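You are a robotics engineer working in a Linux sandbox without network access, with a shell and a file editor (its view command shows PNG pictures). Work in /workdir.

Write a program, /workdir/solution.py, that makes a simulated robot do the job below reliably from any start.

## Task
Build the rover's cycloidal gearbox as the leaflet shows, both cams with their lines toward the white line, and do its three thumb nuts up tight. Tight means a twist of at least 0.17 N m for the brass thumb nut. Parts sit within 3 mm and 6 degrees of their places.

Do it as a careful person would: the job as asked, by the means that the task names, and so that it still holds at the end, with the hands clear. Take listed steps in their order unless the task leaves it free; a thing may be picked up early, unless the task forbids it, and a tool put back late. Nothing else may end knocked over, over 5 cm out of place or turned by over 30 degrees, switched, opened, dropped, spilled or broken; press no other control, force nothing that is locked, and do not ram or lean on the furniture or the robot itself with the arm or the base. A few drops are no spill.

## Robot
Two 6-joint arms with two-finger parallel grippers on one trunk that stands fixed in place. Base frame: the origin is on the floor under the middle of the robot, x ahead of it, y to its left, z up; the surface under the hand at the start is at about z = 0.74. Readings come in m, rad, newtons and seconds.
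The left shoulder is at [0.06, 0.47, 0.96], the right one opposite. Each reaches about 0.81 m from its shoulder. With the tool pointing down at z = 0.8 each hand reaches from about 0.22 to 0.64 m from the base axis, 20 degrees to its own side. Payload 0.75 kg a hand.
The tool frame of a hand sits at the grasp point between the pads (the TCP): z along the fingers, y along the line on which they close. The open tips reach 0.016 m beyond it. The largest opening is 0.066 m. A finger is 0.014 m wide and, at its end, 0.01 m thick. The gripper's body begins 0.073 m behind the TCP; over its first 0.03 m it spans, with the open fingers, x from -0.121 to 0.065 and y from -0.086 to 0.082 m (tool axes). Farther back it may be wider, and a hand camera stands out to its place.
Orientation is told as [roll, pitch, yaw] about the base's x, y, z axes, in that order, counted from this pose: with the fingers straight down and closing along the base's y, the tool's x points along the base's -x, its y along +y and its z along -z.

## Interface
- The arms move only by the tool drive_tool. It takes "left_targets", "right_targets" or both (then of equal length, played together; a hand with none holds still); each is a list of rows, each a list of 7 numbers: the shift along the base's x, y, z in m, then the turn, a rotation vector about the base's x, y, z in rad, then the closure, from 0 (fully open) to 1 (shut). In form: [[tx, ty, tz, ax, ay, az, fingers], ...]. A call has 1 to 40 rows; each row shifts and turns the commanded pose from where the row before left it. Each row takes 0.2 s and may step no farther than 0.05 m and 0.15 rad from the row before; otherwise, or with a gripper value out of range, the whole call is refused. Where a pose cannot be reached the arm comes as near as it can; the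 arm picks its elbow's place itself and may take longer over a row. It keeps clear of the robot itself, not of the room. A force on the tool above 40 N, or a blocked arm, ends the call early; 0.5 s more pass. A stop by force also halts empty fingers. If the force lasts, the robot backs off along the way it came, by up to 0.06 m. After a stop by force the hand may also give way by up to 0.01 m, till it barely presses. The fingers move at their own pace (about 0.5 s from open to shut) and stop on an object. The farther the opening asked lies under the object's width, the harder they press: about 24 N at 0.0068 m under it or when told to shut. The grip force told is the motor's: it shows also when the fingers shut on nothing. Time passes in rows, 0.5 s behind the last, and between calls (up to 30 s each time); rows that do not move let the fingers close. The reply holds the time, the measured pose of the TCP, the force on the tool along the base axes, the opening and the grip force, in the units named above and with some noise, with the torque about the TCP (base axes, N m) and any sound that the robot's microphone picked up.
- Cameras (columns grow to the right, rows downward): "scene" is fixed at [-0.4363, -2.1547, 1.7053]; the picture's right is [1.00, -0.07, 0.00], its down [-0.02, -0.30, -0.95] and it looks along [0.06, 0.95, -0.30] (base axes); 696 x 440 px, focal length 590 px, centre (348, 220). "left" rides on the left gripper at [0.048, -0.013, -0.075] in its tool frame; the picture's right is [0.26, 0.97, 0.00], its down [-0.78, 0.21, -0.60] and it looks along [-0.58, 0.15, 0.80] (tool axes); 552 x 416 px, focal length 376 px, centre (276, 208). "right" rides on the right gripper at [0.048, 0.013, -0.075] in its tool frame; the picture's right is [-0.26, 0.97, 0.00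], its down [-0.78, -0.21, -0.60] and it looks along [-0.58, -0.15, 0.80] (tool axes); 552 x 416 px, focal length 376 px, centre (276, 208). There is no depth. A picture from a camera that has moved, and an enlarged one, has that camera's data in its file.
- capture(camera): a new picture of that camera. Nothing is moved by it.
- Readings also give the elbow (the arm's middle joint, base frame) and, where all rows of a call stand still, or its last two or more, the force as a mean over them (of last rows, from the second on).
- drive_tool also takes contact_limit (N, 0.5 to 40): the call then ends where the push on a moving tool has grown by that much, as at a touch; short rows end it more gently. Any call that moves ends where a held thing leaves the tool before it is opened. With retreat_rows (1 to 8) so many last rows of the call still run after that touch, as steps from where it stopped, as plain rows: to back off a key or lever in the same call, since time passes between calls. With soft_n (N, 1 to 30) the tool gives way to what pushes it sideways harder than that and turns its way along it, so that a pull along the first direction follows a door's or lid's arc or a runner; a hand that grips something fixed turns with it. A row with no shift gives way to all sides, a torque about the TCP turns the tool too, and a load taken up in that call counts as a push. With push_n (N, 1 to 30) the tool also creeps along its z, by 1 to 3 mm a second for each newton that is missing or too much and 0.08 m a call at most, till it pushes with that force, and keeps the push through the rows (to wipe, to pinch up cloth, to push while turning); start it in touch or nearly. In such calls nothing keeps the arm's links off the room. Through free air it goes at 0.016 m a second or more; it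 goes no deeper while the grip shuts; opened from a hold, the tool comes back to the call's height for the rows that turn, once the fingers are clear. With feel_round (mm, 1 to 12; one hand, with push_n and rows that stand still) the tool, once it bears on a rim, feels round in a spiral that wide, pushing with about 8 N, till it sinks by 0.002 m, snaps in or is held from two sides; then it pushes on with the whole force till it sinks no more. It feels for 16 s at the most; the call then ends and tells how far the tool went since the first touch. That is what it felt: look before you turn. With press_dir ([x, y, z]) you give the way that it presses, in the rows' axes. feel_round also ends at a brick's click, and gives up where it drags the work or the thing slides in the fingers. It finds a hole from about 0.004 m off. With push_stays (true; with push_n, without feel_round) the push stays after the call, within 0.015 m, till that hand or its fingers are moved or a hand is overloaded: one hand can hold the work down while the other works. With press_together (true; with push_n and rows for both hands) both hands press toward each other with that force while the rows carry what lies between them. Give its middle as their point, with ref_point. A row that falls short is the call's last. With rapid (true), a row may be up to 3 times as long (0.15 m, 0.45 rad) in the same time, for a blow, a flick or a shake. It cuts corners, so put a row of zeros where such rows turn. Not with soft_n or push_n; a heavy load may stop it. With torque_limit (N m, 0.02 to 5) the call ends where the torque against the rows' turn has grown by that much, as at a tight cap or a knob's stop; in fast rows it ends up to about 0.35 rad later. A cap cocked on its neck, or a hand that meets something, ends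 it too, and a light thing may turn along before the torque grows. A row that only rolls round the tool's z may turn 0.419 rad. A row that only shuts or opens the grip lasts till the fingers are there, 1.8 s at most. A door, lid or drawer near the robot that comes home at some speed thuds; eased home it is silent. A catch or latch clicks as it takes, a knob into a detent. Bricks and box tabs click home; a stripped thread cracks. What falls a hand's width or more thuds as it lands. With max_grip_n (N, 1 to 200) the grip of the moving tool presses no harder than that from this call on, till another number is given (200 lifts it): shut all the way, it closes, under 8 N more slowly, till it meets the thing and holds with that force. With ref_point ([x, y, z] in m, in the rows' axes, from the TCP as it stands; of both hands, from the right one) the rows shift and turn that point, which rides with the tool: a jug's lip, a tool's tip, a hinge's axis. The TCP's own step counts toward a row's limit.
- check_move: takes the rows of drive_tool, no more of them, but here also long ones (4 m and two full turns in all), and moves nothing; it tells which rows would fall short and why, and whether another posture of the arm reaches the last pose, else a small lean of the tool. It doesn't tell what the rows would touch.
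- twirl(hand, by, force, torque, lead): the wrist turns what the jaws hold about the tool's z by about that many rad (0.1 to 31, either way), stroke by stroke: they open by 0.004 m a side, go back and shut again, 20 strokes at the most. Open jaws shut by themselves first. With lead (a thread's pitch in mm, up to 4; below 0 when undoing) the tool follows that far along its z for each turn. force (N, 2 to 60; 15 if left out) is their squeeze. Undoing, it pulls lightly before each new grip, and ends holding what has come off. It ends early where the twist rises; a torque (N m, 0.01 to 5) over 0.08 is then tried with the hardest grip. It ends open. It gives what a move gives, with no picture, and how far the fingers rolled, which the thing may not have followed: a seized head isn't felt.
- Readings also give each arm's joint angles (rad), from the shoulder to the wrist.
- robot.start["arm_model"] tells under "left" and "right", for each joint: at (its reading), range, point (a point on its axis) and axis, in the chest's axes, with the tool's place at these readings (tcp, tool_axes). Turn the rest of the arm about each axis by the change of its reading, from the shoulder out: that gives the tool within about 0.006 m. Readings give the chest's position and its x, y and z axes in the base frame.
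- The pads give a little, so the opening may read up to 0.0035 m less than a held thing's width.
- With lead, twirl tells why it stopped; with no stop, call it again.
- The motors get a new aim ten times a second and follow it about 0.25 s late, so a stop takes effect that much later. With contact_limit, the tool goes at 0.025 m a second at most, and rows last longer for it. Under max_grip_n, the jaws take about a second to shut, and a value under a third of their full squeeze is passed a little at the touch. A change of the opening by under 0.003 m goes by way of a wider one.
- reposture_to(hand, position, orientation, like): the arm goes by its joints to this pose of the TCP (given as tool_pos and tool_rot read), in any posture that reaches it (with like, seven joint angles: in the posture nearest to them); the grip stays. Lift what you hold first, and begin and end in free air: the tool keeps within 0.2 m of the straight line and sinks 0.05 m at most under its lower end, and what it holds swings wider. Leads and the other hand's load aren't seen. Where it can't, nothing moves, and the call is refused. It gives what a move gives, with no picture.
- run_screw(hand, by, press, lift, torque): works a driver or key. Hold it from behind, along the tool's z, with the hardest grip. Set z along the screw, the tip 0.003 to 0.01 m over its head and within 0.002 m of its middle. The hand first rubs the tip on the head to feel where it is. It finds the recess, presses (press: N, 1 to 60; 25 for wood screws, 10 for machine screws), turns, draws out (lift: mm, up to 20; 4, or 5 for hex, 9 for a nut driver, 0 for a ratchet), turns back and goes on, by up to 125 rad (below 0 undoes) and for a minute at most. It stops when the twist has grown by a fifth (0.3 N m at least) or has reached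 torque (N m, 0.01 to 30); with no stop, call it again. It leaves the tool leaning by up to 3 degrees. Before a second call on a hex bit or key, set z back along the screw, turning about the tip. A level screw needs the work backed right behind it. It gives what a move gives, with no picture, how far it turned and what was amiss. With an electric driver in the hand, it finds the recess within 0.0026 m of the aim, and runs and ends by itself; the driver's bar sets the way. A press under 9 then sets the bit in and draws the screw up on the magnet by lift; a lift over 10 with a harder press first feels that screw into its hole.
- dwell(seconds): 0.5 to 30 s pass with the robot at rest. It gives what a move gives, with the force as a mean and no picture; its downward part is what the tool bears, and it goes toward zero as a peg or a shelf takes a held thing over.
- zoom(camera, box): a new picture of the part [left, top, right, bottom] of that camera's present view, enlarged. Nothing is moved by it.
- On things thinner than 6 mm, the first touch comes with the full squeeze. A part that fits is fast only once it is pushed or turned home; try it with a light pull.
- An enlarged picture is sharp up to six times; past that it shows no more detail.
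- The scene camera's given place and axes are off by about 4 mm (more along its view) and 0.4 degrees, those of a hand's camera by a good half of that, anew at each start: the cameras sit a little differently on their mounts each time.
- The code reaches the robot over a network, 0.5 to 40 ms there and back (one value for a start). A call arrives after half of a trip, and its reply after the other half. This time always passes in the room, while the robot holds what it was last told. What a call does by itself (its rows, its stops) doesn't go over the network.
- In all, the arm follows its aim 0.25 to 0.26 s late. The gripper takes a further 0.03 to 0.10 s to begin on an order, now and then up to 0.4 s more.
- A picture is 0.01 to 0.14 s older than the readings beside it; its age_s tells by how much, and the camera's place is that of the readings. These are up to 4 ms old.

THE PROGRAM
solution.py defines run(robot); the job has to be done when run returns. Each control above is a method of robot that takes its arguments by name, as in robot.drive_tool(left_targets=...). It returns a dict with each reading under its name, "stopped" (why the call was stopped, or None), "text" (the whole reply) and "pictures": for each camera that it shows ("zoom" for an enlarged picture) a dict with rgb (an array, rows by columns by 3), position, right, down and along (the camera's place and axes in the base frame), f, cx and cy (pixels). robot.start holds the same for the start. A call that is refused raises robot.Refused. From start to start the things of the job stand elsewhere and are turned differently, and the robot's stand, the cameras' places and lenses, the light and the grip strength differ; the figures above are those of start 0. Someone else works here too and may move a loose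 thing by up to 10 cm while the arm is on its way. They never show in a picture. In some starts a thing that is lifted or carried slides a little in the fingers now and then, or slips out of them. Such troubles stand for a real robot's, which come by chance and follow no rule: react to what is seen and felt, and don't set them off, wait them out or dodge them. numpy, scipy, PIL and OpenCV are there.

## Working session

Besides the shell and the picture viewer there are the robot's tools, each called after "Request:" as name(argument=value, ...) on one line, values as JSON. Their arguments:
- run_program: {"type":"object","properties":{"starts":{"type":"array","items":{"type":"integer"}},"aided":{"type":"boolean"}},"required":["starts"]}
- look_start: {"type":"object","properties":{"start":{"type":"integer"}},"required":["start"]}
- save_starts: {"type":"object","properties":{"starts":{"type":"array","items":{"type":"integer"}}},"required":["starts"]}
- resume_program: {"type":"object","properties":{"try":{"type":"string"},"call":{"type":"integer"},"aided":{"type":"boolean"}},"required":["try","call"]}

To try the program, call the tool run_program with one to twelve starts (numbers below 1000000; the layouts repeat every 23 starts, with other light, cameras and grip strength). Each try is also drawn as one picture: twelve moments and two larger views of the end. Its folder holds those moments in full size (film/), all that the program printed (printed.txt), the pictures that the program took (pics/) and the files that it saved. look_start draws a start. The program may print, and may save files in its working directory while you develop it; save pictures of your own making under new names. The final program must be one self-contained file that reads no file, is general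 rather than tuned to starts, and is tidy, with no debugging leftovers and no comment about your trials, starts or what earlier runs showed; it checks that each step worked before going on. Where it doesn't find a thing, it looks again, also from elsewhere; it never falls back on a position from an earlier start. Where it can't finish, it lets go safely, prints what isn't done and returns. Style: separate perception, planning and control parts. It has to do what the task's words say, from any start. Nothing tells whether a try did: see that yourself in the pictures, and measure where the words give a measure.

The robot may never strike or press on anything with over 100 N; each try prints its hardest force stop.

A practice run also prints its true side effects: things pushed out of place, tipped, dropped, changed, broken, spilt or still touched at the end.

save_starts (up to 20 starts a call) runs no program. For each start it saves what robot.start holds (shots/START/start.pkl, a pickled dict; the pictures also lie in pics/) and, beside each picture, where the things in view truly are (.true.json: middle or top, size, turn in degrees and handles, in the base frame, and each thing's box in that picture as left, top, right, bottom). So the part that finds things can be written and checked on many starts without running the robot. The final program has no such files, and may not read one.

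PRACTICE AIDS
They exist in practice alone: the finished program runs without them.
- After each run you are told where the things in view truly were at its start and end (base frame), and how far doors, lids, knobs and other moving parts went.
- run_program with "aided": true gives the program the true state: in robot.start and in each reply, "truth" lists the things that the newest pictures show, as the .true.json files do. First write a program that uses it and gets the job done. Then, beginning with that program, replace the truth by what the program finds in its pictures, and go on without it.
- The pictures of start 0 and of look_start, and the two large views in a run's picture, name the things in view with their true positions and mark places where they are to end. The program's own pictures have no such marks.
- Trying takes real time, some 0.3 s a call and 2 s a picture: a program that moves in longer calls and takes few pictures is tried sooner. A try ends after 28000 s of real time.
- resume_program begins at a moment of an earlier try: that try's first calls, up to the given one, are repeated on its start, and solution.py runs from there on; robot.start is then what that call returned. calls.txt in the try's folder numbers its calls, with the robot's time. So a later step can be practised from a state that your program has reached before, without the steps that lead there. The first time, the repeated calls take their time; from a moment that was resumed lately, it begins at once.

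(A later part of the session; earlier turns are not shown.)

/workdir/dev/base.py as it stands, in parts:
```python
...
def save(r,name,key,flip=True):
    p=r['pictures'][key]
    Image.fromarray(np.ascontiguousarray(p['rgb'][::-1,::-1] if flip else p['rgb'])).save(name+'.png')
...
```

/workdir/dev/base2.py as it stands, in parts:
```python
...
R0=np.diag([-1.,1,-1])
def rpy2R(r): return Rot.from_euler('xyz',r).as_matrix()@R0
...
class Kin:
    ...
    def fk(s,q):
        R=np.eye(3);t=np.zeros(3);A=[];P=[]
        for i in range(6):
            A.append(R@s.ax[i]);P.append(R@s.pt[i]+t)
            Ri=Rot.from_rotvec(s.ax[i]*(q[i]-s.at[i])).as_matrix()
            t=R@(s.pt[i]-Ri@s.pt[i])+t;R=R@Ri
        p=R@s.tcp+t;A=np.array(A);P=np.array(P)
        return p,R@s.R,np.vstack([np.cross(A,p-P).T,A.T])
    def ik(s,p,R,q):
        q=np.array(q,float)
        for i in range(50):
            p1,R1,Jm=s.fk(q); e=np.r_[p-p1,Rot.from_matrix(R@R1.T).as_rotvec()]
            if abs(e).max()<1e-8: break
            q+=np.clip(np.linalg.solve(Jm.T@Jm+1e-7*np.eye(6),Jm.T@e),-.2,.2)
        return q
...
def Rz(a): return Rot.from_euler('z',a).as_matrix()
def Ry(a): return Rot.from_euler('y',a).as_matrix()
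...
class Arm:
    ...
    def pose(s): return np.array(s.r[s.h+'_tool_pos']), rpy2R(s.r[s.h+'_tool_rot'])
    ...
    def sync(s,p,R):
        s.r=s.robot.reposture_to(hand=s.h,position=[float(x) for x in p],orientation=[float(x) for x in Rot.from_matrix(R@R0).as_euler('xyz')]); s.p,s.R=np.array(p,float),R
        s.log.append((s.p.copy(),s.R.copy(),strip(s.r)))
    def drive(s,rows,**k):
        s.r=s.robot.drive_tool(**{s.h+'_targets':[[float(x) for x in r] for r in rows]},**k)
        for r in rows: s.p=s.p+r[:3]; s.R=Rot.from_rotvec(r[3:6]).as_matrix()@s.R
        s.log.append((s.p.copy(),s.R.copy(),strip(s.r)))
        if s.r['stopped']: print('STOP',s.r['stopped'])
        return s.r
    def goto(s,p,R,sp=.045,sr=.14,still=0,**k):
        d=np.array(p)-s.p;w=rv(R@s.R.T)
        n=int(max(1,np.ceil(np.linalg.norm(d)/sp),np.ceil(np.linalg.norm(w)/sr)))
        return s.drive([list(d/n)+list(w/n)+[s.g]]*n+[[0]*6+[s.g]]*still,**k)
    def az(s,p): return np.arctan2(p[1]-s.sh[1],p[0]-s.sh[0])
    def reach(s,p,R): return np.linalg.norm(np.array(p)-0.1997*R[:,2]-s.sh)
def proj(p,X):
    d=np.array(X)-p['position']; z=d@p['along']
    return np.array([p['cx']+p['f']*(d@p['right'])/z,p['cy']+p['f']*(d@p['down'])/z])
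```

Request:
run_program(starts=[0,1,4], aided=true)

```text
start 0: the program ran to its end; ended at 91 s after 92 calls; force stops 0; side effects: none; picture: runs/006_start0/film.png
truly, at the start (base frame, m): ball bearing middle [0.329, -0.073, 0.744], turned 72.0 degrees; orange lobed disc middle [0.398, 0.292, 0.744], turned 38.0 degrees; red cam middle [0.395, -0.195, 0.744], turned -34.0 degrees; ball bearing middle [0.514, -0.304, 0.744], turned -61.0 degrees; blue lobed disc middle [0.49, -0.219, 0.744], turned 167.0 degrees; white roller middle [0.478, 0.301, 0.751], turned 126.0 degrees; white roller middle [0.567, 0.367, 0.751], turned 75.0 degrees; white roller middle [0.519, 0.246, 0.751], turned -129.0 degrees; white roller middle [0.321, 0.126, 0.751], turned 136.0 degrees; white roller middle [0.548, 0.123, 0.751], turned -97.0 degrees; white roller middle [0.648, 0.239, 0.751], turned 3.0 degrees; white roller middle [0.373, 0.077, 0.751], turned -170.0 degrees; output hub middle [0.431, 0.158, 0.763], turned -77.0 degrees; green gearbox cover middle [0.402, -0.416, 0.744], turned 160.0 degrees; brass thumb nut middle [0.607, 0.016, 0.748], turned -168.0 degrees; brass thumb nut middle [0.362, 0.18, 0.748], turned 2.0 degrees
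truly, at the end (base frame, m): orange lobed disc middle [0.398, 0.292, 0.744], turned 38.0 degrees; red cam middle [0.395, -0.195, 0.744], turned -34.0 degrees; ball bearing middle [0.514, -0.304, 0.744], turned -61.0 degrees; blue lobed disc middle [0.49, -0.219, 0.744], turned 167.0 degrees; white roller middle [0.478, 0.301, 0.751], turned 126.0 degrees; white roller middle [0.567, 0.367, 0.751], turned 75.0 degrees; white roller middle [0.519, 0.246, 0.751], turned -129.0 degrees; white roller middle [0.548, 0.123, 0.751], turned -97.0 degrees; white roller middle [0.373, 0.077, 0.751], turned -170.0 degrees; output hub middle [0.431, 0.158, 0.763], turned -77.0 degrees; green gearbox cover middle [0.402, -0.416, 0.744], turned 160.0 degrees; brass thumb nut middle [0.607, 0.016, 0.748], turned -168.0 degrees; brass thumb nut middle [0.362, 0.18, 0.748], turned 2.0 degrees; brass thumb nut middle [0.325, -0.122, 0.748], turned -126.0 degrees

start 1: the program ran to its end; ended at 90 s after 92 calls; force stops 0; side effects: none; picture: runs/006_start1/film.png
truly, at the start (base frame, m): gold cam middle [0.549, -0.134, 0.744], turned 163.0 degrees; ball bearing middle [0.322, 0.073, 0.744], turned -142.0 degrees; orange lobed disc middle [0.321, 0.289, 0.744], turned -61.0 degrees; red cam middle [0.401, 0.188, 0.744], turned 38.0 degrees; ball bearing middle [0.368, -0.289, 0.744], turned 153.0 degrees; blue lobed disc middle [0.489, -0.212, 0.744], turned 93.0 degrees; white roller middle [0.451, 0.128, 0.751], turned -108.0 degrees; white roller middle [0.56, 0.127, 0.751], turned 87.0 degrees; white roller middle [0.644, 0.238, 0.751], turned -99.0 degrees; white roller middle [0.475, 0.312, 0.751], turned 172.0 degrees; white roller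 middle [0.373, 0.015, 0.751], turned -149.0 degrees; white roller middle [0.525, 0.119, 0.751], turned 98.0 degrees; white roller middle [0.44, 0.212, 0.751], turned -47.0 degrees; output hub middle [0.516, 0.239, 0.763], turned -120.0 degrees; green gearbox cover middle [0.55, -0.373, 0.744], turned -162.0 degrees; brass thumb nut middle [0.367, -0.048, 0.748], turned -79.0 degrees
truly, at the end (base frame, m): ball bearing middle [0.322, 0.073, 0.744], turned -142.0 degrees; orange lobed disc middle [0.321, 0.289, 0.744], turned -61.0 degrees; red cam middle [0.401, 0.188, 0.744], turned 38.0 degrees; ball bearing middle [0.368, -0.289, 0.744], turned 153.0 degrees; blue lobed disc middle [0.489, -0.212, 0.744], turned 93.0 degrees; white roller middle [0.451, 0.128, 0.751], turned -108.0 degrees; white roller middle [0.56, 0.127, 0.751], turned 87.0 degrees; white roller middle [0.475, 0.312, 0.751], turned 172.0 degrees; white roller middle [0.373, 0.015, 0.751], turned -149.0 degrees; white roller middle [0.525, 0.119, 0.751], turned 98.0 degrees; white roller middle [0.44, 0.212, 0.751], turned -47.0 degrees; output hub middle [0.516, 0.239, 0.763], turned -120.0 degrees; green gearbox cover middle [0.55, -0.373, 0.744], turned -162.0 degrees; brass thumb nut middle [0.422, 0.283, 0.748], turned -63.0 degrees; brass thumb nut middle [0.613, 0.042, 0.748], turned -166.0 degrees

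start 4: the program ran to its end; ended at 90 s after 92 calls; force stops 0; side effects: none; picture: runs/006_start4/film.png
truly, at the start (base frame, m): gold cam middle [0.514, -0.139, 0.744], turned 120.0 degrees; ball bearing middle [0.517, 0.305, 0.744], turned 77.0 degrees; orange lobed disc middle [0.608, 0.346, 0.744], turned -136.0 degrees; red cam middle [0.576, -0.065, 0.744], turned 103.0 degrees; ball bearing middle [0.326, -0.233, 0.744], turned -58.0 degrees; blue lobed disc middle [0.59, -0.155, 0.744], turned -34.0 degrees; white roller middle [0.386, 0.344, 0.751], turned 66.0 degrees; white roller middle [0.367, 0.144, 0.751], turned 104.0 degrees; white roller middle [0.405, 0.146, 0.751], turned -99.0 degrees; white roller middle [0.392, 0.187, 0.751], turned -65.0 degrees; white roller middle [0.65, 0.107, 0.751], turned -21.0 degrees; white roller middle [0.502, 0.175, 0.751], turned 115.0 degrees; white roller middle [0.312, 0.378, 0.751], turned -18.0 degrees; output hub middle [0.412, 0.452, 0.763], turned 39.0 degrees; green gearbox cover middle [0.488, -0.375, 0.744], turned -36.0 degrees; brass thumb nut middle [0.306, 0.028, 0.748], turned 31.0 degrees
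truly, at the end (base frame, m): ball bearing middle [0.517, 0.305, 0.744], turned 77.0 degrees; orange lobed disc middle [0.608, 0.346, 0.744], turned -136.0 degrees; red cam middle [0.576, -0.065, 0.744], turned 103.0 degrees; ball bearing middle [0.326, -0.233, 0.744], turned -58.0 degrees; blue lobed disc middle [0.59, -0.155, 0.744], turned -34.0 degrees; white roller middle [0.367, 0.144, 0.751], turned 104.0 degrees; white roller middle [0.405, 0.146, 0.751], turned -99.0 degrees; white roller middle [0.392, 0.187, 0.751], turned -65.0 degrees; white roller middle [0.65, 0.107, 0.751], turned -21.0 degrees; white roller middle [0.502, 0.175, 0.751], turned 115.0 degrees; output hub middle [0.412, 0.452, 0.763], turned 39.0 degrees; green gearbox cover middle [0.488, -0.375, 0.744], turned -36.0 degrees; brass thumb nut middle [0.306, 0.028, 0.748], turned 31.0 degrees
```

```bash
cd /workdir; ls -la --time-style=full-iso runs/*/log.pkl; ls runs/006*/pics | head
```

```text
-rw-r--r-- 1 agent agent 325864 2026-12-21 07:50:50.003405159 +0000 runs/005_start0/log.pkl
-rw-r--r-- 1 agent agent 337690 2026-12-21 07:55:06.619417439 +0000 runs/006_start0/log.pkl
-rw-r--r-- 1 agent agent 342349 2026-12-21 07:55:07.947417503 +0000 runs/006_start1/log.pkl
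-rw-r--r-- 1 agent agent 327884 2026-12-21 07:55:11.463417671 +0000 runs/006_start4/log.pkl
runs/006_start0/pics:
000_left.json
000_left.png
000_right.json
000_right.png
000_scene.json
000_scene.png
004_left.json
004_left.png
007_left.json
```

```bash
cd /workdir; cat > dev/an2.py <<'EOF'
import pickle,sys; sys.path.insert(0,'dev')
from base2 import *
from scipy.optimize import least_squares
np.set_printoptions(precision=1,suppress=True,linewidth=170)
def pts(t):
    c=np.array(t['centre']);r=max(t['size'][:2])/2;h=t['size'][2]/2;a=np.linspace(0,2*np.pi,24,endpoint=False)
    return np.vstack([c+np.c_[r*np.cos(a),r*np.sin(a),a*0+z] for z in(-h,h)])
for s in (0,1,4):
    out,am,logs=pickle.load(open(f'runs/006_start{s}/log.pkl','rb'))
    for h in('left','right'):
        k=Kin(am[h]);D=[]
        for hh,q,(p,R),(pc,Rc),pic,tr in out:
            if hh!=h: continue
            th=[t for t in tr if 'box' in t and t['name'] in('white roller','ball bearing','red cam','gold cam','brass thumb nut','blue lobed disc','orange lobed disc') and t['box'][0]>1 and t['box'][1]>1 and t['box'][2]<550 and t['box'][3]<414]
            C=np.c_[pic['right'],pic['down'],pic['along']]
            qc=k.ik(pc,Rc,q)
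            if th: D.append((q,R.T@(pic['position']-p),R.T@C,[pts(t) for t in th],np.array([[(t['box'][0]+t['box'][2])/2,(t['box'][1]+t['box'][3])/2] for t in th]),qc))
        if s==0: print('cam in tool',D[0][1]*1000,np.round(D[0][2],4).tolist(), np.std([d[1] for d in D],0)*1000)
        def res(x,mode):
            r=[];sg=np.zeros(6)
            for q,c0,C0,P,uv,qc in D:
                p,R,Jm=k.fk(q)
                gz=-Jm[2]  # torque of a unit weight at the tcp
                dq=x[:6].copy()
                if mode>0: dq+=x[12:18]*gz
                if mode>1: dq+=x[18:24]*np.tanh(gz/.01)
                p,R,_=k.fk(q+dq)
                c=p+R@(c0+x[6:9]);C=R@Rot.from_rotvec(x[9:12]).as_matrix()@C0
                for X,u in zip(P,uv):
                    d=(X-c)@C;w=d[:,:2]/d[:,2:]*375.9+[276,208]
                    r+=list((w.min(0)+w.max(0))/2-u)
            return np.r_[r,x[:6]/.1,x[6:9]/.002,x[9:12]/.005,x[12:18]/.2,x[18:]/.03]
        for mode in (0,1,2):
            f=least_squares(res,np.zeros(24),args=(mode,))
            print(s,h,mode,'n',(len(f.fun)-24)//2,'rms %.2f'%np.sqrt(np.mean(f.fun[:-24]**2)),'raw %.1f'%np.sqrt(np.mean(res(np.zeros(24),0)[:-24]**2)),f.x[:6]*1000,f.x[6:12]*1000,f.x[12:18]*1000 if mode else '',f.x[18:]*1000 if mode>1 else '')
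        print('   lag mean',np.mean([d[0]-d[5] for d in D],0)*1000,'sd',np.std([d[0]-d[5] for d in D],0)*1000)
EOF
python3 dev/an2.py
```

```text
Traceback (most recent call last):
  File "/workdir/dev/an2.py", line 18, in <module>
    if s==0: print('cam in tool',D[0][1]*1000,np.round(D[0][2],4).tolist(), np.std([d[1] for d in D],0)*1000)
                                 ~^^^
IndexError: list index out of range
```

```bash
cd /workdir; python3 -c "
import pickle
out,am,logs=pickle.load(open('runs/006_start0/log.pkl','rb'))
print(out[0][4]); print(out[0][5][:4]); print([sum('box' in t for t in o[5]) for o in out]); print([len(o[5]) for o in out])
"; ls runs/006_start0/pics | head -12; ls runs/006_start0
```

```text
{'position': array([0.3603, 0.0577, 1.0566]), 'right': array([-0.2682,  0.9613,  0.0626]), 'down': array([0.7984, 0.1855, 0.5729]), 'along': array([ 0.5391,  0.2037, -0.8172]), 'f': 375.9, 'cx': 276.0, 'cy': 208.0, 'age_s': 0.017}
[{'name': 'ball bearing', 'centre': [0.329, -0.073, 0.744], 'size': [0.025, 0.025, 0.008], 'yaw': 72.0, 'tilt': 0, 'foot_top_z': [0.74, 0.748]}, {'name': 'orange lobed disc', 'centre': [0.398, 0.292, 0.744], 'size': [0.058, 0.064, 0.008], 'yaw': 38.0, 'tilt': 0, 'foot_top_z': [0.74, 0.748]}, {'name': 'red cam', 'centre': [0.395, -0.195, 0.744], 'size': [0.017, 0.017, 0.008], 'yaw': -34.0, 'tilt': 0, 'foot_top_z': [0.74, 0.748]}, {'name': 'ball bearing', 'centre': [0.514, -0.304, 0.744], 'size': [0.025, 0.025, 0.008], 'yaw': -61.0, 'tilt': 0, 'foot_top_z': [0.74, 0.748]}]
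[0, 0, 0, 0, 0, 0, 0, 0, 0, 0, 0, 0, 0, 0, 0, 0, 0, 0, 0, 0, 0, 0, 0, 0, 0, 0, 0, 0, 0, 0, 0, 0, 0, 0, 0, 0, 0, 0, 0, 0, 0, 0, 0, 0]
[16, 15, 16, 16, 16, 16, 16, 15, 14, 16, 16, 16, 16, 16, 16, 16, 16, 16, 16, 15, 15, 16, 15, 14, 15, 16, 16, 16, 15, 14, 16, 16, 16, 16, 15, 16, 15, 14, 15, 15, 14, 16, 16, 15]
000_left.json
000_left.png
000_right.json
000_right.png
000_scene.json
000_scene.png
004_left.json
004_left.png
007_left.json
007_left.png
009_left.json
009_left.png
calls.txt
film
film.png
log.pkl
pics
printed.txt
solution.py
```

```bash
cd /workdir; cat > dev/mont.py <<'EOF'
import sys,numpy as np
from PIL import Image, ImageDraw
def mont(files,out,cols=2,scale=1.0,flip=False,gain=1.0,label=True):
    ims=[Image.open(f).convert('RGB') if isinstance(f,str) else Image.fromarray(f) for f in files]
    if flip: ims=[i.rotate(180) for i in ims]
    w,h=int(ims[0].width*scale),int(ims[0].height*scale)
    o=Image.new('RGB',(w*cols,h*((len(ims)+cols-1)//cols)))
    for k,i in enumerate(ims):
        i=i.resize((w,h),Image.LANCZOS)
        if gain!=1: i=i.point(lambda v:min(255,int(255*(v/255)**(1/gain))))
        if label: ImageDraw.Draw(i).text((3,2),files[k].split('/')[-1][:-4] if isinstance(files[k],str) else str(k),fill=(255,255,0))
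        o.paste(i,(w*(k%cols),h*(k//cols)))
    o.save(out)
if __name__=='__main__':
    mont(sys.argv[4:],'/workdir/pics/a.png',int(sys.argv[1]),float(sys.argv[2]),gain=float(sys.argv[3]))
EOF
python3 dev/mont.py 2 1 1 runs/006_start4/pics/00[47]_left.png runs/006_start4/pics/05[24]_right.png
```

```text
Traceback (most recent call last):
  File "/workdir/dev/mont.py", line 15, in <module>
    mont(sys.argv[4:],'/workdir/pics/a.png',int(sys.argv[1]),float(sys.argv[2]),gain=float(sys.argv[3]))
    ~~~~^^^^^^^^^^^^^^^^^^^^^^^^^^^^^^^^^^^^^^^^^^^^^^^^^^^^^^^^^^^^^^^^^^^^^^^^^^^^^^^^^^^^^^^^^^^^^^^^
  File "/workdir/dev/mont.py", line 4, in mont
    ims=[Image.open(f).convert('RGB') if isinstance(f,str) else Image.fromarray(f) for f in files]
         ~~~~~~~~~~^^^
FileNotFoundError: [Errno 2] No such file or directory: 'runs/006_start4/pics/05[24]_right.png'
```

View /workdir/pics/a.png

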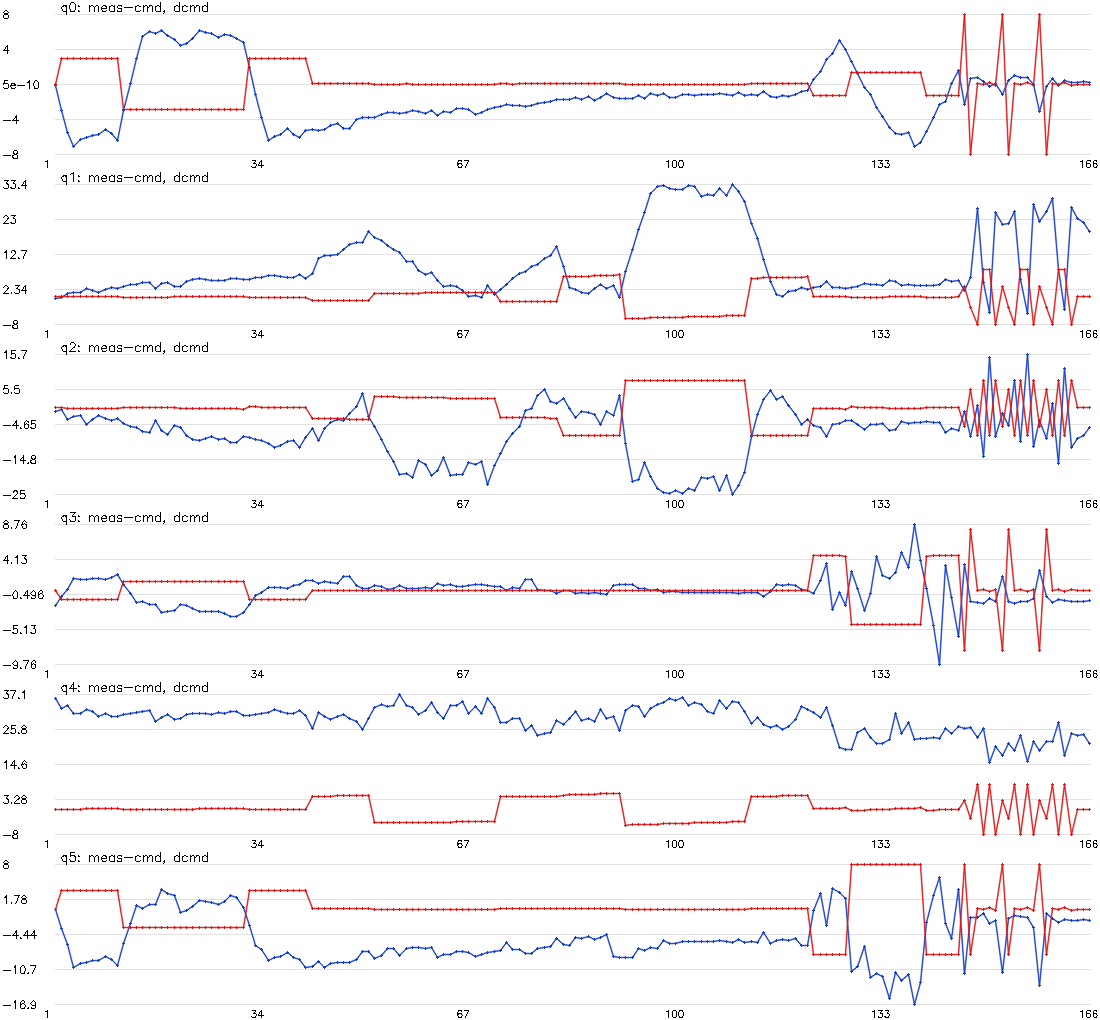

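```bash
cd /workdir; python3 dev/mont.py 2 1 1 $(ls runs/006_start4/pics/*_left.png | sed -n '2p;4p') $(ls runs/006_start4/pics/*_right.png | sed -n '2p;5p')
```

```text
(no output)
```

View /workdir/pics/a.png

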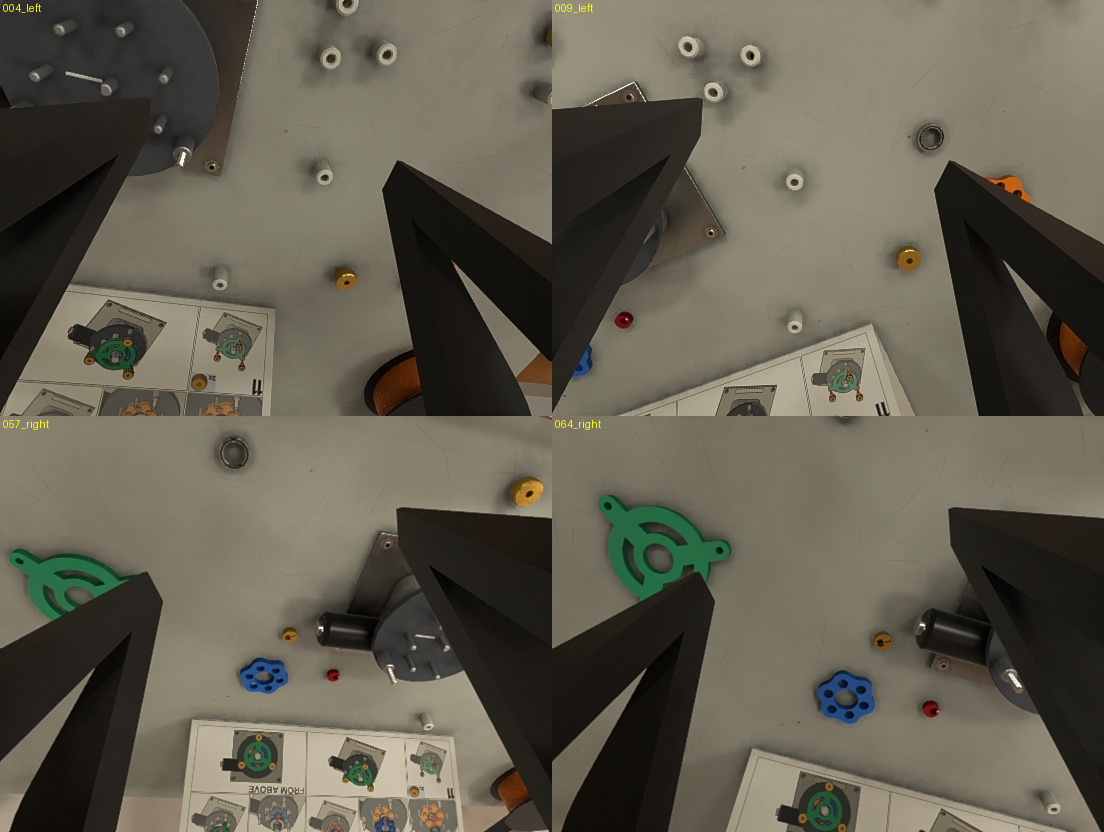

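```bash
cd /workdir; cat > dev/an2.py <<'EOF'
import pickle,sys,glob,cv2; sys.path.insert(0,'dev')
from base2 import *
from scipy.optimize import least_squares
from scipy import ndimage as ndi
np.set_printoptions(precision=1,suppress=True,linewidth=190)
def detect(rgb):
    f=rgb.astype(np.float32);g=f.mean(2);hsv=cv2.cvtColor(rgb,cv2.COLOR_RGB2HSV);H,S,V=[hsv[...,i].astype(int) for i in range(3)]
    bg=cv2.medianBlur(g.astype(np.uint8),41).astype(float); out=[]
    dark=ndi.binary_dilation(ndi.binary_opening(g<40,iterations=5),iterations=3)
    for name,m in(('red cam',(S>140)&((H<5)|(H>172))&(V>40)),('blue lobed disc',(S>110)&(H>98)&(H<120)&(V>35)),('orange lobed disc',(S>150)&(H>6)&(H<15)&(V>60)),('gold',(S>130)&(H>=15)&(H<27)&(V>45)),('white roller',(g>bg*1.15)&(S<60))):
        n,l,st,c=cv2.connectedComponentsWithStats(ndi.binary_fill_holes(m).astype(np.uint8))
        for i in range(1,n):
            x,y,w,h,a=st[i]
            if a<60 or x<1 or y<1 or x+w>550 or y+h>414 or dark[l==i].any() or a<.55*w*h: continue
            if name=='white roller':
                hole=(l==i)&(g<bg*.8)
                if hole.sum()<4: continue
                out.append((name,np.array(ndi.center_of_mass(hole))[::-1]+.5))
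            else: out.append((name,np.array([x+w/2,y+h/2])))
    return out
for s in (0,1,4):
    out,am,logs=pickle.load(open(f'runs/006_start{s}/log.pkl','rb'))
    files=sorted(f for f in glob.glob(f'runs/006_start{s}/pics/*.png') if '/000' not in f)
    T={(t['name'],tuple(t['centre'])):t for o in out for t in o[5]}
    for h in('left','right'):
        k=Kin(am[h]);D=[]
        for (hh,q,(p,R),(pc,Rc),pic,tr),fn in zip(out,files):
            if hh!=h: continue
            det=detect(np.array(Image.open(fn).convert('RGB')))
            C=np.c_[pic['right'],pic['down'],pic['along']]
            cand=[(u,np.array([np.array(t['centre'])+[0,0,.011*(n=='white roller')] for t in T.values() if t['name']==n or (n=='gold' and t['name'] in('gold cam','brass thumb nut'))]+[[9,9,0]])) for n,u in det]
            D.append((q,R.T@(pic['position']-p),R.T@C,cand,k.ik(pc,Rc,q)))
        if s==0: print('cam in tool',D[0][1]*1000,np.round(D[0][2],4).tolist(), np.std([d[1] for d in D],0)*1000)
        def res(x,mode,sc=1):
            r=[]
            for q,c0,C0,cand,qc in D:
                p,R,Jm=k.fk(q)
                gz=-Jm[2]
                dq=x[:6].copy()
                if mode>0: dq+=x[12:18]*gz
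                if mode>1: dq+=x[18:24]*np.tanh(gz/.01)
                p,R,_=k.fk(q+dq)
                c=p+R@(c0+x[6:9]);C=R@Rot.from_rotvec(x[9:12]).as_matrix()@C0
                for u,X in cand:
                    d=(X-c)@C;w=d[:,:2]/np.abs(d[:,2:])*375.9+[276,208]-u
                    r+=list(w[np.argmin((w**2).sum(1))])
            return np.r_[r,np.r_[x[:6]/.1,x[6:9]/.003,x[9:12]/.01,x[12:18]/.2,x[18:]/.03]*sc]
        x=np.zeros(24)
        for fs in(20,8,3): x=least_squares(res,x,args=(0,fs),loss='cauchy',f_scale=fs,x_scale=.01).x
        for mode in (0,1,2):
            f=least_squares(res,x,args=(mode,),loss='cauchy',f_scale=1.5,x_scale=.01);x=f.x
            e=np.hypot(*f.fun[:-24].reshape(-1,2).T);e0=np.hypot(*res(np.zeros(24),0)[:-24].reshape(-1,2).T)
            print(s,h,mode,'n',len(e),'med %.2f p75 %.2f'%(np.median(e),np.percentile(e,75)),'raw %.1f'%np.median(e0),f.x[:6]*1000,f.x[6:12]*1000,f.x[12:18]*1000 if mode else '',f.x[18:]*1000 if mode>1 else '')
        print('   lag mean',np.mean([d[0]-d[4] for d in D],0)*1000,'sd',np.std([d[0]-d[4] for d in D],0)*1000)
EOF
time python3 dev/an2.py
```

```text
cam in tool [ 48.7 -12.7 -74.6] [[0.2553, -0.7753, -0.5777], [0.9668, 0.204, 0.1536], [-0.0012, -0.5978, 0.8016]] [0.3 0.3 0.1]
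0 left 0 n 184 med 1.12 p75 20.84 raw 10.7 [  3.9   8.6  -6.9 -24.2  12.6 -18.8] [-1.6 -1.3 -1.3 -2.4  6.2  1. ]  
0 left 1 n 184 med 1.04 p75 21.06 raw 10.7 [  3.1  18.9 -27.6 -23.4  11.1 -19.8] [-0.9 -1.4 -2.  -3.   3.4  0.9] [ -0.  -16.5  70.9 -61.1 -87.2   0.3] 
0 left 2 n 184 med 1.05 p75 21.12 raw 10.7 [  3.2  17.5 -24.9 -23.5  10.4 -19.7] [-0.9 -1.4 -2.2 -3.2  3.6  0.9] [  -0.   -16.5   70.3   -1.9 -104.1    0.3] [ 0.   1.6 -2.2 -3.9  0.5  0.7]
   lag mean [-1.  14.1 16.   0.9 -3.6 -1.6] sd [ 2.8 12.1 10.9  2.8  4.7  5.9]
cam in tool [ 47.1  11.2 -76.5] [[-0.2551, -0.7758, -0.5771], [0.967, -0.2059, -0.1507], [-0.0019, -0.5963, 0.8027]] [0.6 0.5 0.1]
0 right 0 n 60 med 1.71 p75 82.05 raw 20.3 [  4.8 -12.6  15.3  19.2 -27.7 -29.4] [-0.3 -3.4  1.4 -8.4  0.3  0.6]  
0 right 1 n 60 med 1.75 p75 82.08 raw 20.3 [  3.6  -2.2  21.3  21.  -27.4 -31.7] [ 0.5 -3.5 -0.4 -7.5 -1.3  0.7] [ -0.  -11.5 -31.8  -3.4   2.2  -0.2] 
0 right 2 n 60 med 1.76 p75 82.12 raw 20.3 [  3.2  -2.   18.3  21.1 -27.2 -32.1] [ 0.6 -3.5 -0.4 -7.5 -1.3  0.7] [  0.  -11.6 -27.7  -0.4  12.2  -0.2] [ 0.  -0.2  1.6 -0.9 -0.5 -0.5]
   lag mean [ 0.9 14.6  9.   1.2  0.3  3.4] sd [4.9 9.1 9.  2.9 3.6 8.2]
1 left 0 n 174 med 1.17 p75 1.82 raw 28.5 [-40.5  -2.   -3.1 106.8   9.7   3.6] [ 1.   5.   0.   6.2 -5.7 -0.9]  
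1 left 1 n 174 med 1.04 p75 1.66 raw 28.5 [-39.8 -14.3  18.2 106.2   2.8   4.2] [ 0.2  4.1 -1.7  3.4 -3.4 -0.8] [ -0.   24.6 -48.6 -93.7   5.1   0.3] 
1 left 2 n 174 med 1.06 p75 1.71 raw 28.5 [-39.3 -14.5  18.3 105.7   2.3   4.6] [ 0.1  4.2 -1.7  3.8 -2.9 -0.9] [  0.   26.4 -52.3  -4.3  -8.3   0.3] [ 0.  -1.3  1.6 -9.9  0.6  0.8]
   lag mean [-0.4 12.2 18.4 -0.6 -4.4 -1.1] sd [ 3.7 12.5 14.8  2.3  7.3  6.1]
1 right 0 n 50 med 1.42 p75 4.40 raw 17.6 [  4.9  24.8 -16.3 -35.    8.2  19.9] [-0.4 -1.2 -1.7  2.7  2.7  0.6]  
1 right 1 n 50 med 1.43 p75 4.25 raw 17.6 [  4.2  19.3  -7.7 -34.5   3.   19.5] [-0.7 -1.  -2.3  2.9  4.6  0.5] [  0.    6.1 -10.3  25.8   2.    0.1] 
1 right 2 n 50 med 1.48 p75 4.25 raw 17.6 [  3.3  14.3  -5.6 -33.6  -0.4  18.4] [-0.9 -0.9 -2.   4.3  6.   0.4] [-0.   9.1 -4.3  7.7 12.8  0.1] [-0.   1.3 -0.5 21.5 -0.4  0.3]
   lag mean [ 1.1 14.7  8.5  1.1  0.6  2.3] sd [5.3 9.5 9.  2.6 3.5 8.3]
4 left 0 n 155 med 1.16 p75 1.93 raw 13.3 [-17.1   7.4  -4.9  17.   22.7 -15.5] [-1.4  0.9 -2.6 -0.6 10.5 -0.3]  
4 left 1 n 155 med 1.14 p75 1.89 raw 13.3 [-17.6  22.8 -17.4  18.4  19.2 -16.4] [-0.5  1.  -5.5 -1.2  7.4 -0.5] [  0.  -18.2  41.8 155.6 -97.5   0.1] 
4 left 2 n 155 med 1.15 p75 1.81 raw 13.3 [-17.6  19.6 -15.6  18.4  19.5 -16.2] [-0.7  0.9 -5.2 -1.4  7.6 -0.5] [ -0.  -16.4  41.    3.7 -88.4   0.2] [ 0.   1.7 -1.4  9.6 -0.1  0.5]
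   lag mean [-0.6 15.1 15.2  0.4 -3.5 -1.7] sd [ 3.5 13.4 14.   3.2  6.7  6.1]
4 right 0 n 90 med 0.96 p75 134.10 raw 23.5 [-11.9   5.6   4.   21.6  16.2 -77. ] [-4.   0.9 -4.7  3.4  6.6 -1.2]  
4 right 1 n 90 med 1.00 p75 134.12 raw 23.5 [-12.7   6.3   0.3  21.5  24.1 -77.9] [-3.6  0.9 -1.8  2.9  4.9 -1.2] [ -0.   -1.9 -11.8  32.5  52.3  -0.2] 
4 right 2 n 90 med 0.95 p75 134.16 raw 23.5 [-11.9   6.9   1.5  21.3  25.6 -77. ] [-3.5  0.8 -1.9  2.9  4.3 -1.2] [  0.   -2.2 -22.1   3.   37.9  -0.2] [ 0.   0.6  0.1  6.8  0.9 -0.4]
   lag mean [ 1.5 15.2  9.1  0.7 -1.1  3.2] sd [5.7 9.9 9.6 2.9 4.5 7. ]
real	2m50.680s
user	2m50.528s
sys	0m1.020s
```

```bash
cd /workdir; cat > dev/an3.py <<'EOF'
import pickle,sys,cv2; sys.path.insert(0,'dev')
from base2 import *
from mont import mont
np.set_printoptions(precision=1,suppress=True,linewidth=190)
ims=[]
for h,boxes in(('left',[(125,80),(375,145)]),('right',[(125,145),(375,80)])):
  for x,y in boxes:
    for s in range(8):
        d=pickle.load(open(f'shots/{s}/start.pkl','rb'));p=d['pictures'][h]
        im=cv2.resize(p['rgb'][y:y+50,x:x+50],None,fx=3,fy=3,interpolation=cv2.INTER_CUBIC)
        im[::30]=(255,0,0);im[:,::30]=(255,0,0);ims.append(im)
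for s in range(8):
    d=pickle.load(open(f'shots/{s}/start.pkl','rb'))
    for h in('left','right'):
        p=d['pictures'][h];R=rpy2R(d[h+'_tool_rot']);C=R.T@np.c_[p['right'],p['down'],p['along']]
        print(s,h,R.T@(p['position']-d[h+'_tool_pos'])*1000,np.round(C[:,2]*1000),np.round(C[:,0]*1000),end='   ')
    print()
mont(ims,'pics/a.png',8,label=False)
EOF
python3 dev/an3.py
```

```text
0 left [ 48.3 -12.9 -74.7] [-577.  153.  802.] [256. 967.   0.]   0 right [ 46.8  11.4 -76.5] [-578. -152.  802.] [-256.  967.   -2.]   
1 left [ 47.  -13.1 -74.7] [-575.  152.  804.] [256. 967.  -0.]   1 right [ 47.1  14.5 -76.8] [-576. -153.  803.] [-256.  967.    1.]   
2 left [ 47.8 -12.1 -74.7] [-577.  154.  802.] [255. 967.  -2.]   2 right [ 49.   12.2 -76.8] [-576. -151.  803.] [-257.  966.   -2.]   
3 left [ 47.4 -12.1 -74.5] [-576.  153.  803.] [256. 967.  -0.]   3 right [ 49.2  13.  -76.9] [-576. -153.  803.] [-255.  967.    2.]   
4 left [ 48.3 -12.2 -74.6] [-576.  153.  803.] [256. 967.  -1.]   4 right [ 48.3  11.4 -76.7] [-576. -153.  803.] [-256.  967.    0.]   
5 left [ 47.5 -13.4 -74.6] [-577.  154.  802.] [256. 967.  -1.]   5 right [ 46.5  12.9 -76.3] [-576. -152.  803.] [-256.  967.   -1.]   
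6 left [ 47.3 -12.2 -74.7] [-576.  154.  803.] [256. 967.  -1.]   6 right [ 49.4  12.7 -76.7] [-577. -151.  803.] [-255.  967.   -2.]   
7 left [ 47.2 -12.7 -74.4] [-578.  153.  802.] [256. 967.   1.]   7 right [ 48.4  14.  -76.8] [-577. -153.  802.] [-256.  967.    0.]   
```

View /workdir/pics/a.png

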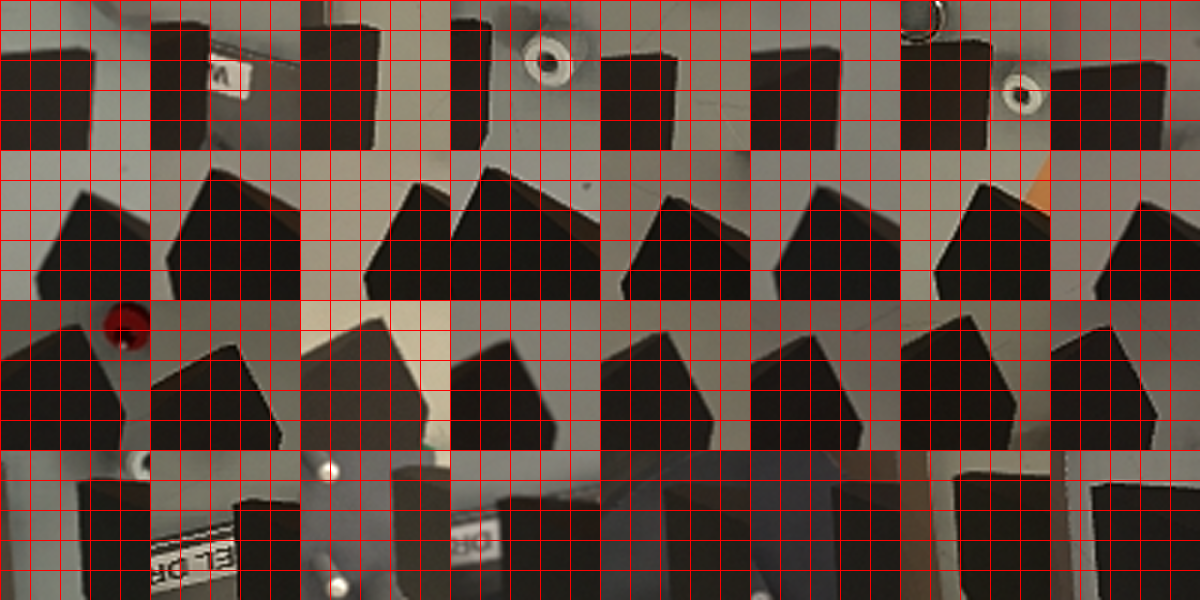

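```bash
cd /workdir; cat dev/base2.py > solution.py; cat >> solution.py <<'EOF'
OFF={'left':np.array([-17.1,7.4,-4.9,17,22.7,-15.5])/1000,'right':np.array([-11.9,5.6,4,21.6,16.2,-77])/1000}
CAM={'left':np.array([-1.4,.9,-2.6,-.6,10.5,-.3])/1000,'right':np.array([-4,.9,-4.7,3.4,6.6,-1.2])/1000}
def run(robot):
    out=[]
    arms={h:Arm(robot,h) for h in('left','right')}
    def truecam(a,pic):
        p,R=a.pose();p2,R2,_=a.kin.fk(a.q()+OFF[a.h])
        c0=R.T@(pic['position']-p)+CAM[a.h][:3];C0=Rot.from_rotvec(CAM[a.h][3:]).as_matrix()@R.T@np.c_[pic['right'],pic['down'],pic['along']]
        C=R2@C0
        return dict(position=p2+R2@c0,right=C[:,0],down=C[:,1],along=C[:,2],f=375.9,cx=276,cy=208)
    def go(a,p,R):
        q=a.kin.ik(np.array(p),R,a.q())-OFF[a.h]-np.array([0,.015,.012,0,0,0])
        p1,R1,_=a.kin.fk(q); a.goto(p1,R1,still=1)
    def shot(a,name,X=None,half=None):
        if X is None: r=robot.capture(camera=a.h);pic=r['pictures'][a.h];a.base=pic
        else:
            tc=truecam(a,a.base);u=proj(tc,X);w=max(46,half*375.9/((X-tc['position'])@tc['along'])*4/3)
            u=np.clip(u,[w,w*.75],[552-w,416-w*.75])
            pic=robot.zoom(camera=a.h,box=[int(u[0]-w),int(u[1]-w*.75),int(u[0]+w),int(u[1]+w*.75)])['pictures']['zoom']
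        Image.fromarray(pic['rgb']).save(name+'.png')
        out.append((name,a.h,a.q(),a.pose(),{k:v for k,v in pic.items() if k!='rgb'},truecam(a,pic),a.r[a.h+'_gripper_width']))
    def view(a,X,tilt,dist,dyaw=0,name='',half=.02):
        X=np.array(X,float);az=a.az(X)+dyaw
        R=Rz(az)@Ry(-tilt)@R0; sg=1 if a.h=='left' else -1
        d=R@[-.58,.15*sg,.8];c=X-dist*d;p=c-R@[.048,-.013*sg,-.075]
        print(name,p,a.reach(p,R))
        if a.reach(p,R)>.6: return
        go(a,p,R);shot(a,name+'_f')
        if half: shot(a,name+'_z',X,half)
    L,Rr=arms['left'],arms['right']
    L.sync([.3,.3,1.05],R0);Rr.sync([.3,-.3,1.05],R0)
    a=Rr
    H=[.45,-.03,.79]
    for i,(t,dy,d) in enumerate([(0,0,.22),(.5,0,.2),(.2,-.8,.2),(-.3,0,.26),(.2,.6,.2)]): view(a,H,t,d,dy,'house%d'%i,.05)
    for n,X,hf in(('gold',[.514,-.139,.744],.016),('red',[.576,-.065,.744],.016),('blue',[.59,-.155,.744],.04),('cover',[.488,-.375,.744],.07),('bear',[.326,-.233,.744],.02)):
        a.goto(a.p+[0,0,.04],a.R)
        for i,t in enumerate((-.1 if n in('red','blue','gold') else -.45,.3)): view(a,X,t,.24 if n=='cover' else .19,-.4 if n!='bear' else 0,'%s%d'%(n,i),hf)
    a.goto([.3,-.3,1.05],R0)
    a=L
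    for n,X,hf in(('hub',[.412,.452,.763],.036),('roller',[.386,.344,.751],.018),('orange',[.608,.346,.744],.04),('nut',[.306,.028,.748],.02)):
        a.goto(a.p+[0,0,.04],a.R)
        for i,t in enumerate((-.45 if n!='orange' else -.2,.3)+((.65,) if n=='hub' else ())): view(a,X,t,.19 if t<.6 else .24,0,'%s%d'%(n,i),hf)
    a.goto([.3,.3,1.0],R0)
    for i,g in enumerate((0,.3,.6,.8,1)):
        for a in(L,Rr):
            a.g=g;a.drive([[0]*6+[g]]*2);shot(a,'grip_%s%d'%(a.h,i))
    # the left fingers seen by the right camera
    L.g=.5;Rr.g=0
    for i,yaw in enumerate((0,-.8,-1.57)):
        go(L,[.33,.0,.95],Rz(yaw)@R0)
        view(Rr,[.33,0,.955],.9,.26,.35,'fing%d'%i,.04)
    pickle.dump((out,robot.start['arm_model']),open('log.pkl','wb'))
EOF
```

```text
(no output)
```

Request:
run_program(starts=[4])

```text
start 4: the program ran to its end; ended at 92 s after 111 calls; force stops 1, the hardest at 52 N; side effects: none; picture: runs/007_start4/film.png
truly, at the start (base frame, m): gold cam middle [0.514, -0.139, 0.744], turned 120.0 degrees; ball bearing middle [0.517, 0.305, 0.744], turned 77.0 degrees; orange lobed disc middle [0.608, 0.346, 0.744], turned -136.0 degrees; red cam middle [0.576, -0.065, 0.744], turned 103.0 degrees; ball bearing middle [0.326, -0.233, 0.744], turned -58.0 degrees; blue lobed disc middle [0.59, -0.155, 0.744], turned -34.0 degrees; white roller middle [0.386, 0.344, 0.751], turned 66.0 degrees; white roller middle [0.367, 0.144, 0.751], turned 104.0 degrees; white roller middle [0.405, 0.146, 0.751], turned -99.0 degrees; white roller middle [0.392, 0.187, 0.751], turned -65.0 degrees; white roller middle [0.65, 0.107, 0.751], turned -21.0 degrees; white roller middle [0.502, 0.175, 0.751], turned 115.0 degrees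; white roller middle [0.312, 0.378, 0.751], turned -18.0 degrees; output hub middle [0.412, 0.452, 0.763], turned 39.0 degrees; green gearbox cover middle [0.488, -0.375, 0.744], turned -36.0 degrees; brass thumb nut middle [0.306, 0.028, 0.748], turned 31.0 degrees
truly, at the end (base frame, m): ball bearing middle [0.517, 0.305, 0.744], turned 77.0 degrees; orange lobed disc middle [0.608, 0.346, 0.744], turned -136.0 degrees; ball bearing middle [0.326, -0.233, 0.744], turned -58.0 degrees; blue lobed disc middle [0.59, -0.155, 0.744], turned -34.0 degrees; white roller middle [0.386, 0.344, 0.751], turned 66.0 degrees; white roller middle [0.367, 0.144, 0.751], turned 104.0 degrees; white roller middle [0.405, 0.146, 0.751], turned -99.0 degrees; white roller middle [0.392, 0.187, 0.751], turned -65.0 degrees; white roller middle [0.65, 0.107, 0.751], turned -21.0 degrees; white roller middle [0.502, 0.175, 0.751], turned 115.0 degrees; white roller middle [0.312, 0.378, 0.751], turned -18.0 degrees; output hub middle [0.412, 0.452, 0.763], turned 39.0 degrees; green gearbox cover middle [0.488, -0.375, 0.744], turned -36.0 degrees; brass thumb nut middle [0.306, 0.028, 0.748], turned 31.0 degrees; brass thumb nut middle [0.626, 0.246, 0.748], turned 41.0 degrees; brass thumb nut middle [0.341, 0.326, 0.748], turned -173.0 degrees
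house0 [ 0.38223378 -0.07630227  0.891     ] 0.5252761241976496
house1 [ 0.37066426 -0.09387785  0.83199358] 0.3949989959972933
house2 [ 0.36578092 -0.01682256  0.85979614] 0.5326283677827336
house3 [ 0.39147125 -0.05683493  0.94743923] 0.6150356582374772
house4 [ 0.42269982 -0.11075394  0.85979614] 0.4893148803872269
gold0 [ 0.45769167 -0.13626356  0.82682496] 0.5410205569124862
gold1 [ 0.43045328 -0.1426405   0.79917955] 0.4442959225126846
red0 [ 0.51963004 -0.06426277  0.82682496] 0.6344313928567926
red1 [ 0.49263501 -0.07160195  0.79917955] 0.5372730950622477
STOP stopped in row 4 (right hand): the force on the tool passed its limit at 52 N (the readings are from after the stop); the commanded pose is now the measured one
blue0 [ 0.53419492 -0.14700569  0.82682496] 0.5952808609506567
blue1 [ 0.50647927 -0.15080541  0.79917955] 0.498279262998576
cover0 [ 0.46143701 -0.34673857  0.88902117] 0.5103554602924513
cover1 [ 0.37245165 -0.3304008   0.82882293] 0.30141701466180537
bear0 [ 0.29887804 -0.23640523  0.84038928] 0.4251825495164275
bear1 [ 0.25433269 -0.27609413  0.79917955] 0.2177022121508858
hub0 [0.38872234 0.43767008 0.85938928] 0.42454963158631365
hub1 [0.32913867 0.44071697 0.81817955] 0.21741972372534807
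hub2 [0.26760288 0.43635389 0.8009488 ] 0.09114430294726031
roller0 [0.35941066 0.33765941 0.84738928] 0.4195578392544819
roller1 [0.30376111 0.35916813 0.80617955] 0.21213067073790276
orange0 [0.56004252 0.34095983 0.83182236] 0.5601685834170551
orange1 [0.5244285  0.34901848 0.79917955] 0.42201200781790804
nut0 [0.28150676 0.04013578 0.84438928] 0.5740061189963107
nut1 [0.25249251 0.09226707 0.80317955] 0.36655926011032824
fing0 [ 0.27570669 -0.16118456  0.95714812] 0.27269713192622774
fing1 [ 0.27570669 -0.16118456  0.95714812] 0.27269713192622774
fing2 [ 0.27570669 -0.16118456  0.95714812] 0.27269713192622774
```

```bash
cd /workdir/runs/007_start4; python3 /workdir/dev/mont.py 2 1 1.3 house0_z.png house1_z.png house2_z.png house4_f.png; cp /workdir/pics/a.png /workdir/pics/b.png;  python3 /workdir/dev/mont.py 3 0.8 1.3 gold0_z.png gold1_z.png bear0_z.png bear1_z.png roller0_z.png roller1_z.png nut0_z.png nut1_z.png hub0_z.png hub1_z.png hub2_z.png orange0_z.png
```

```text
(no output)
```

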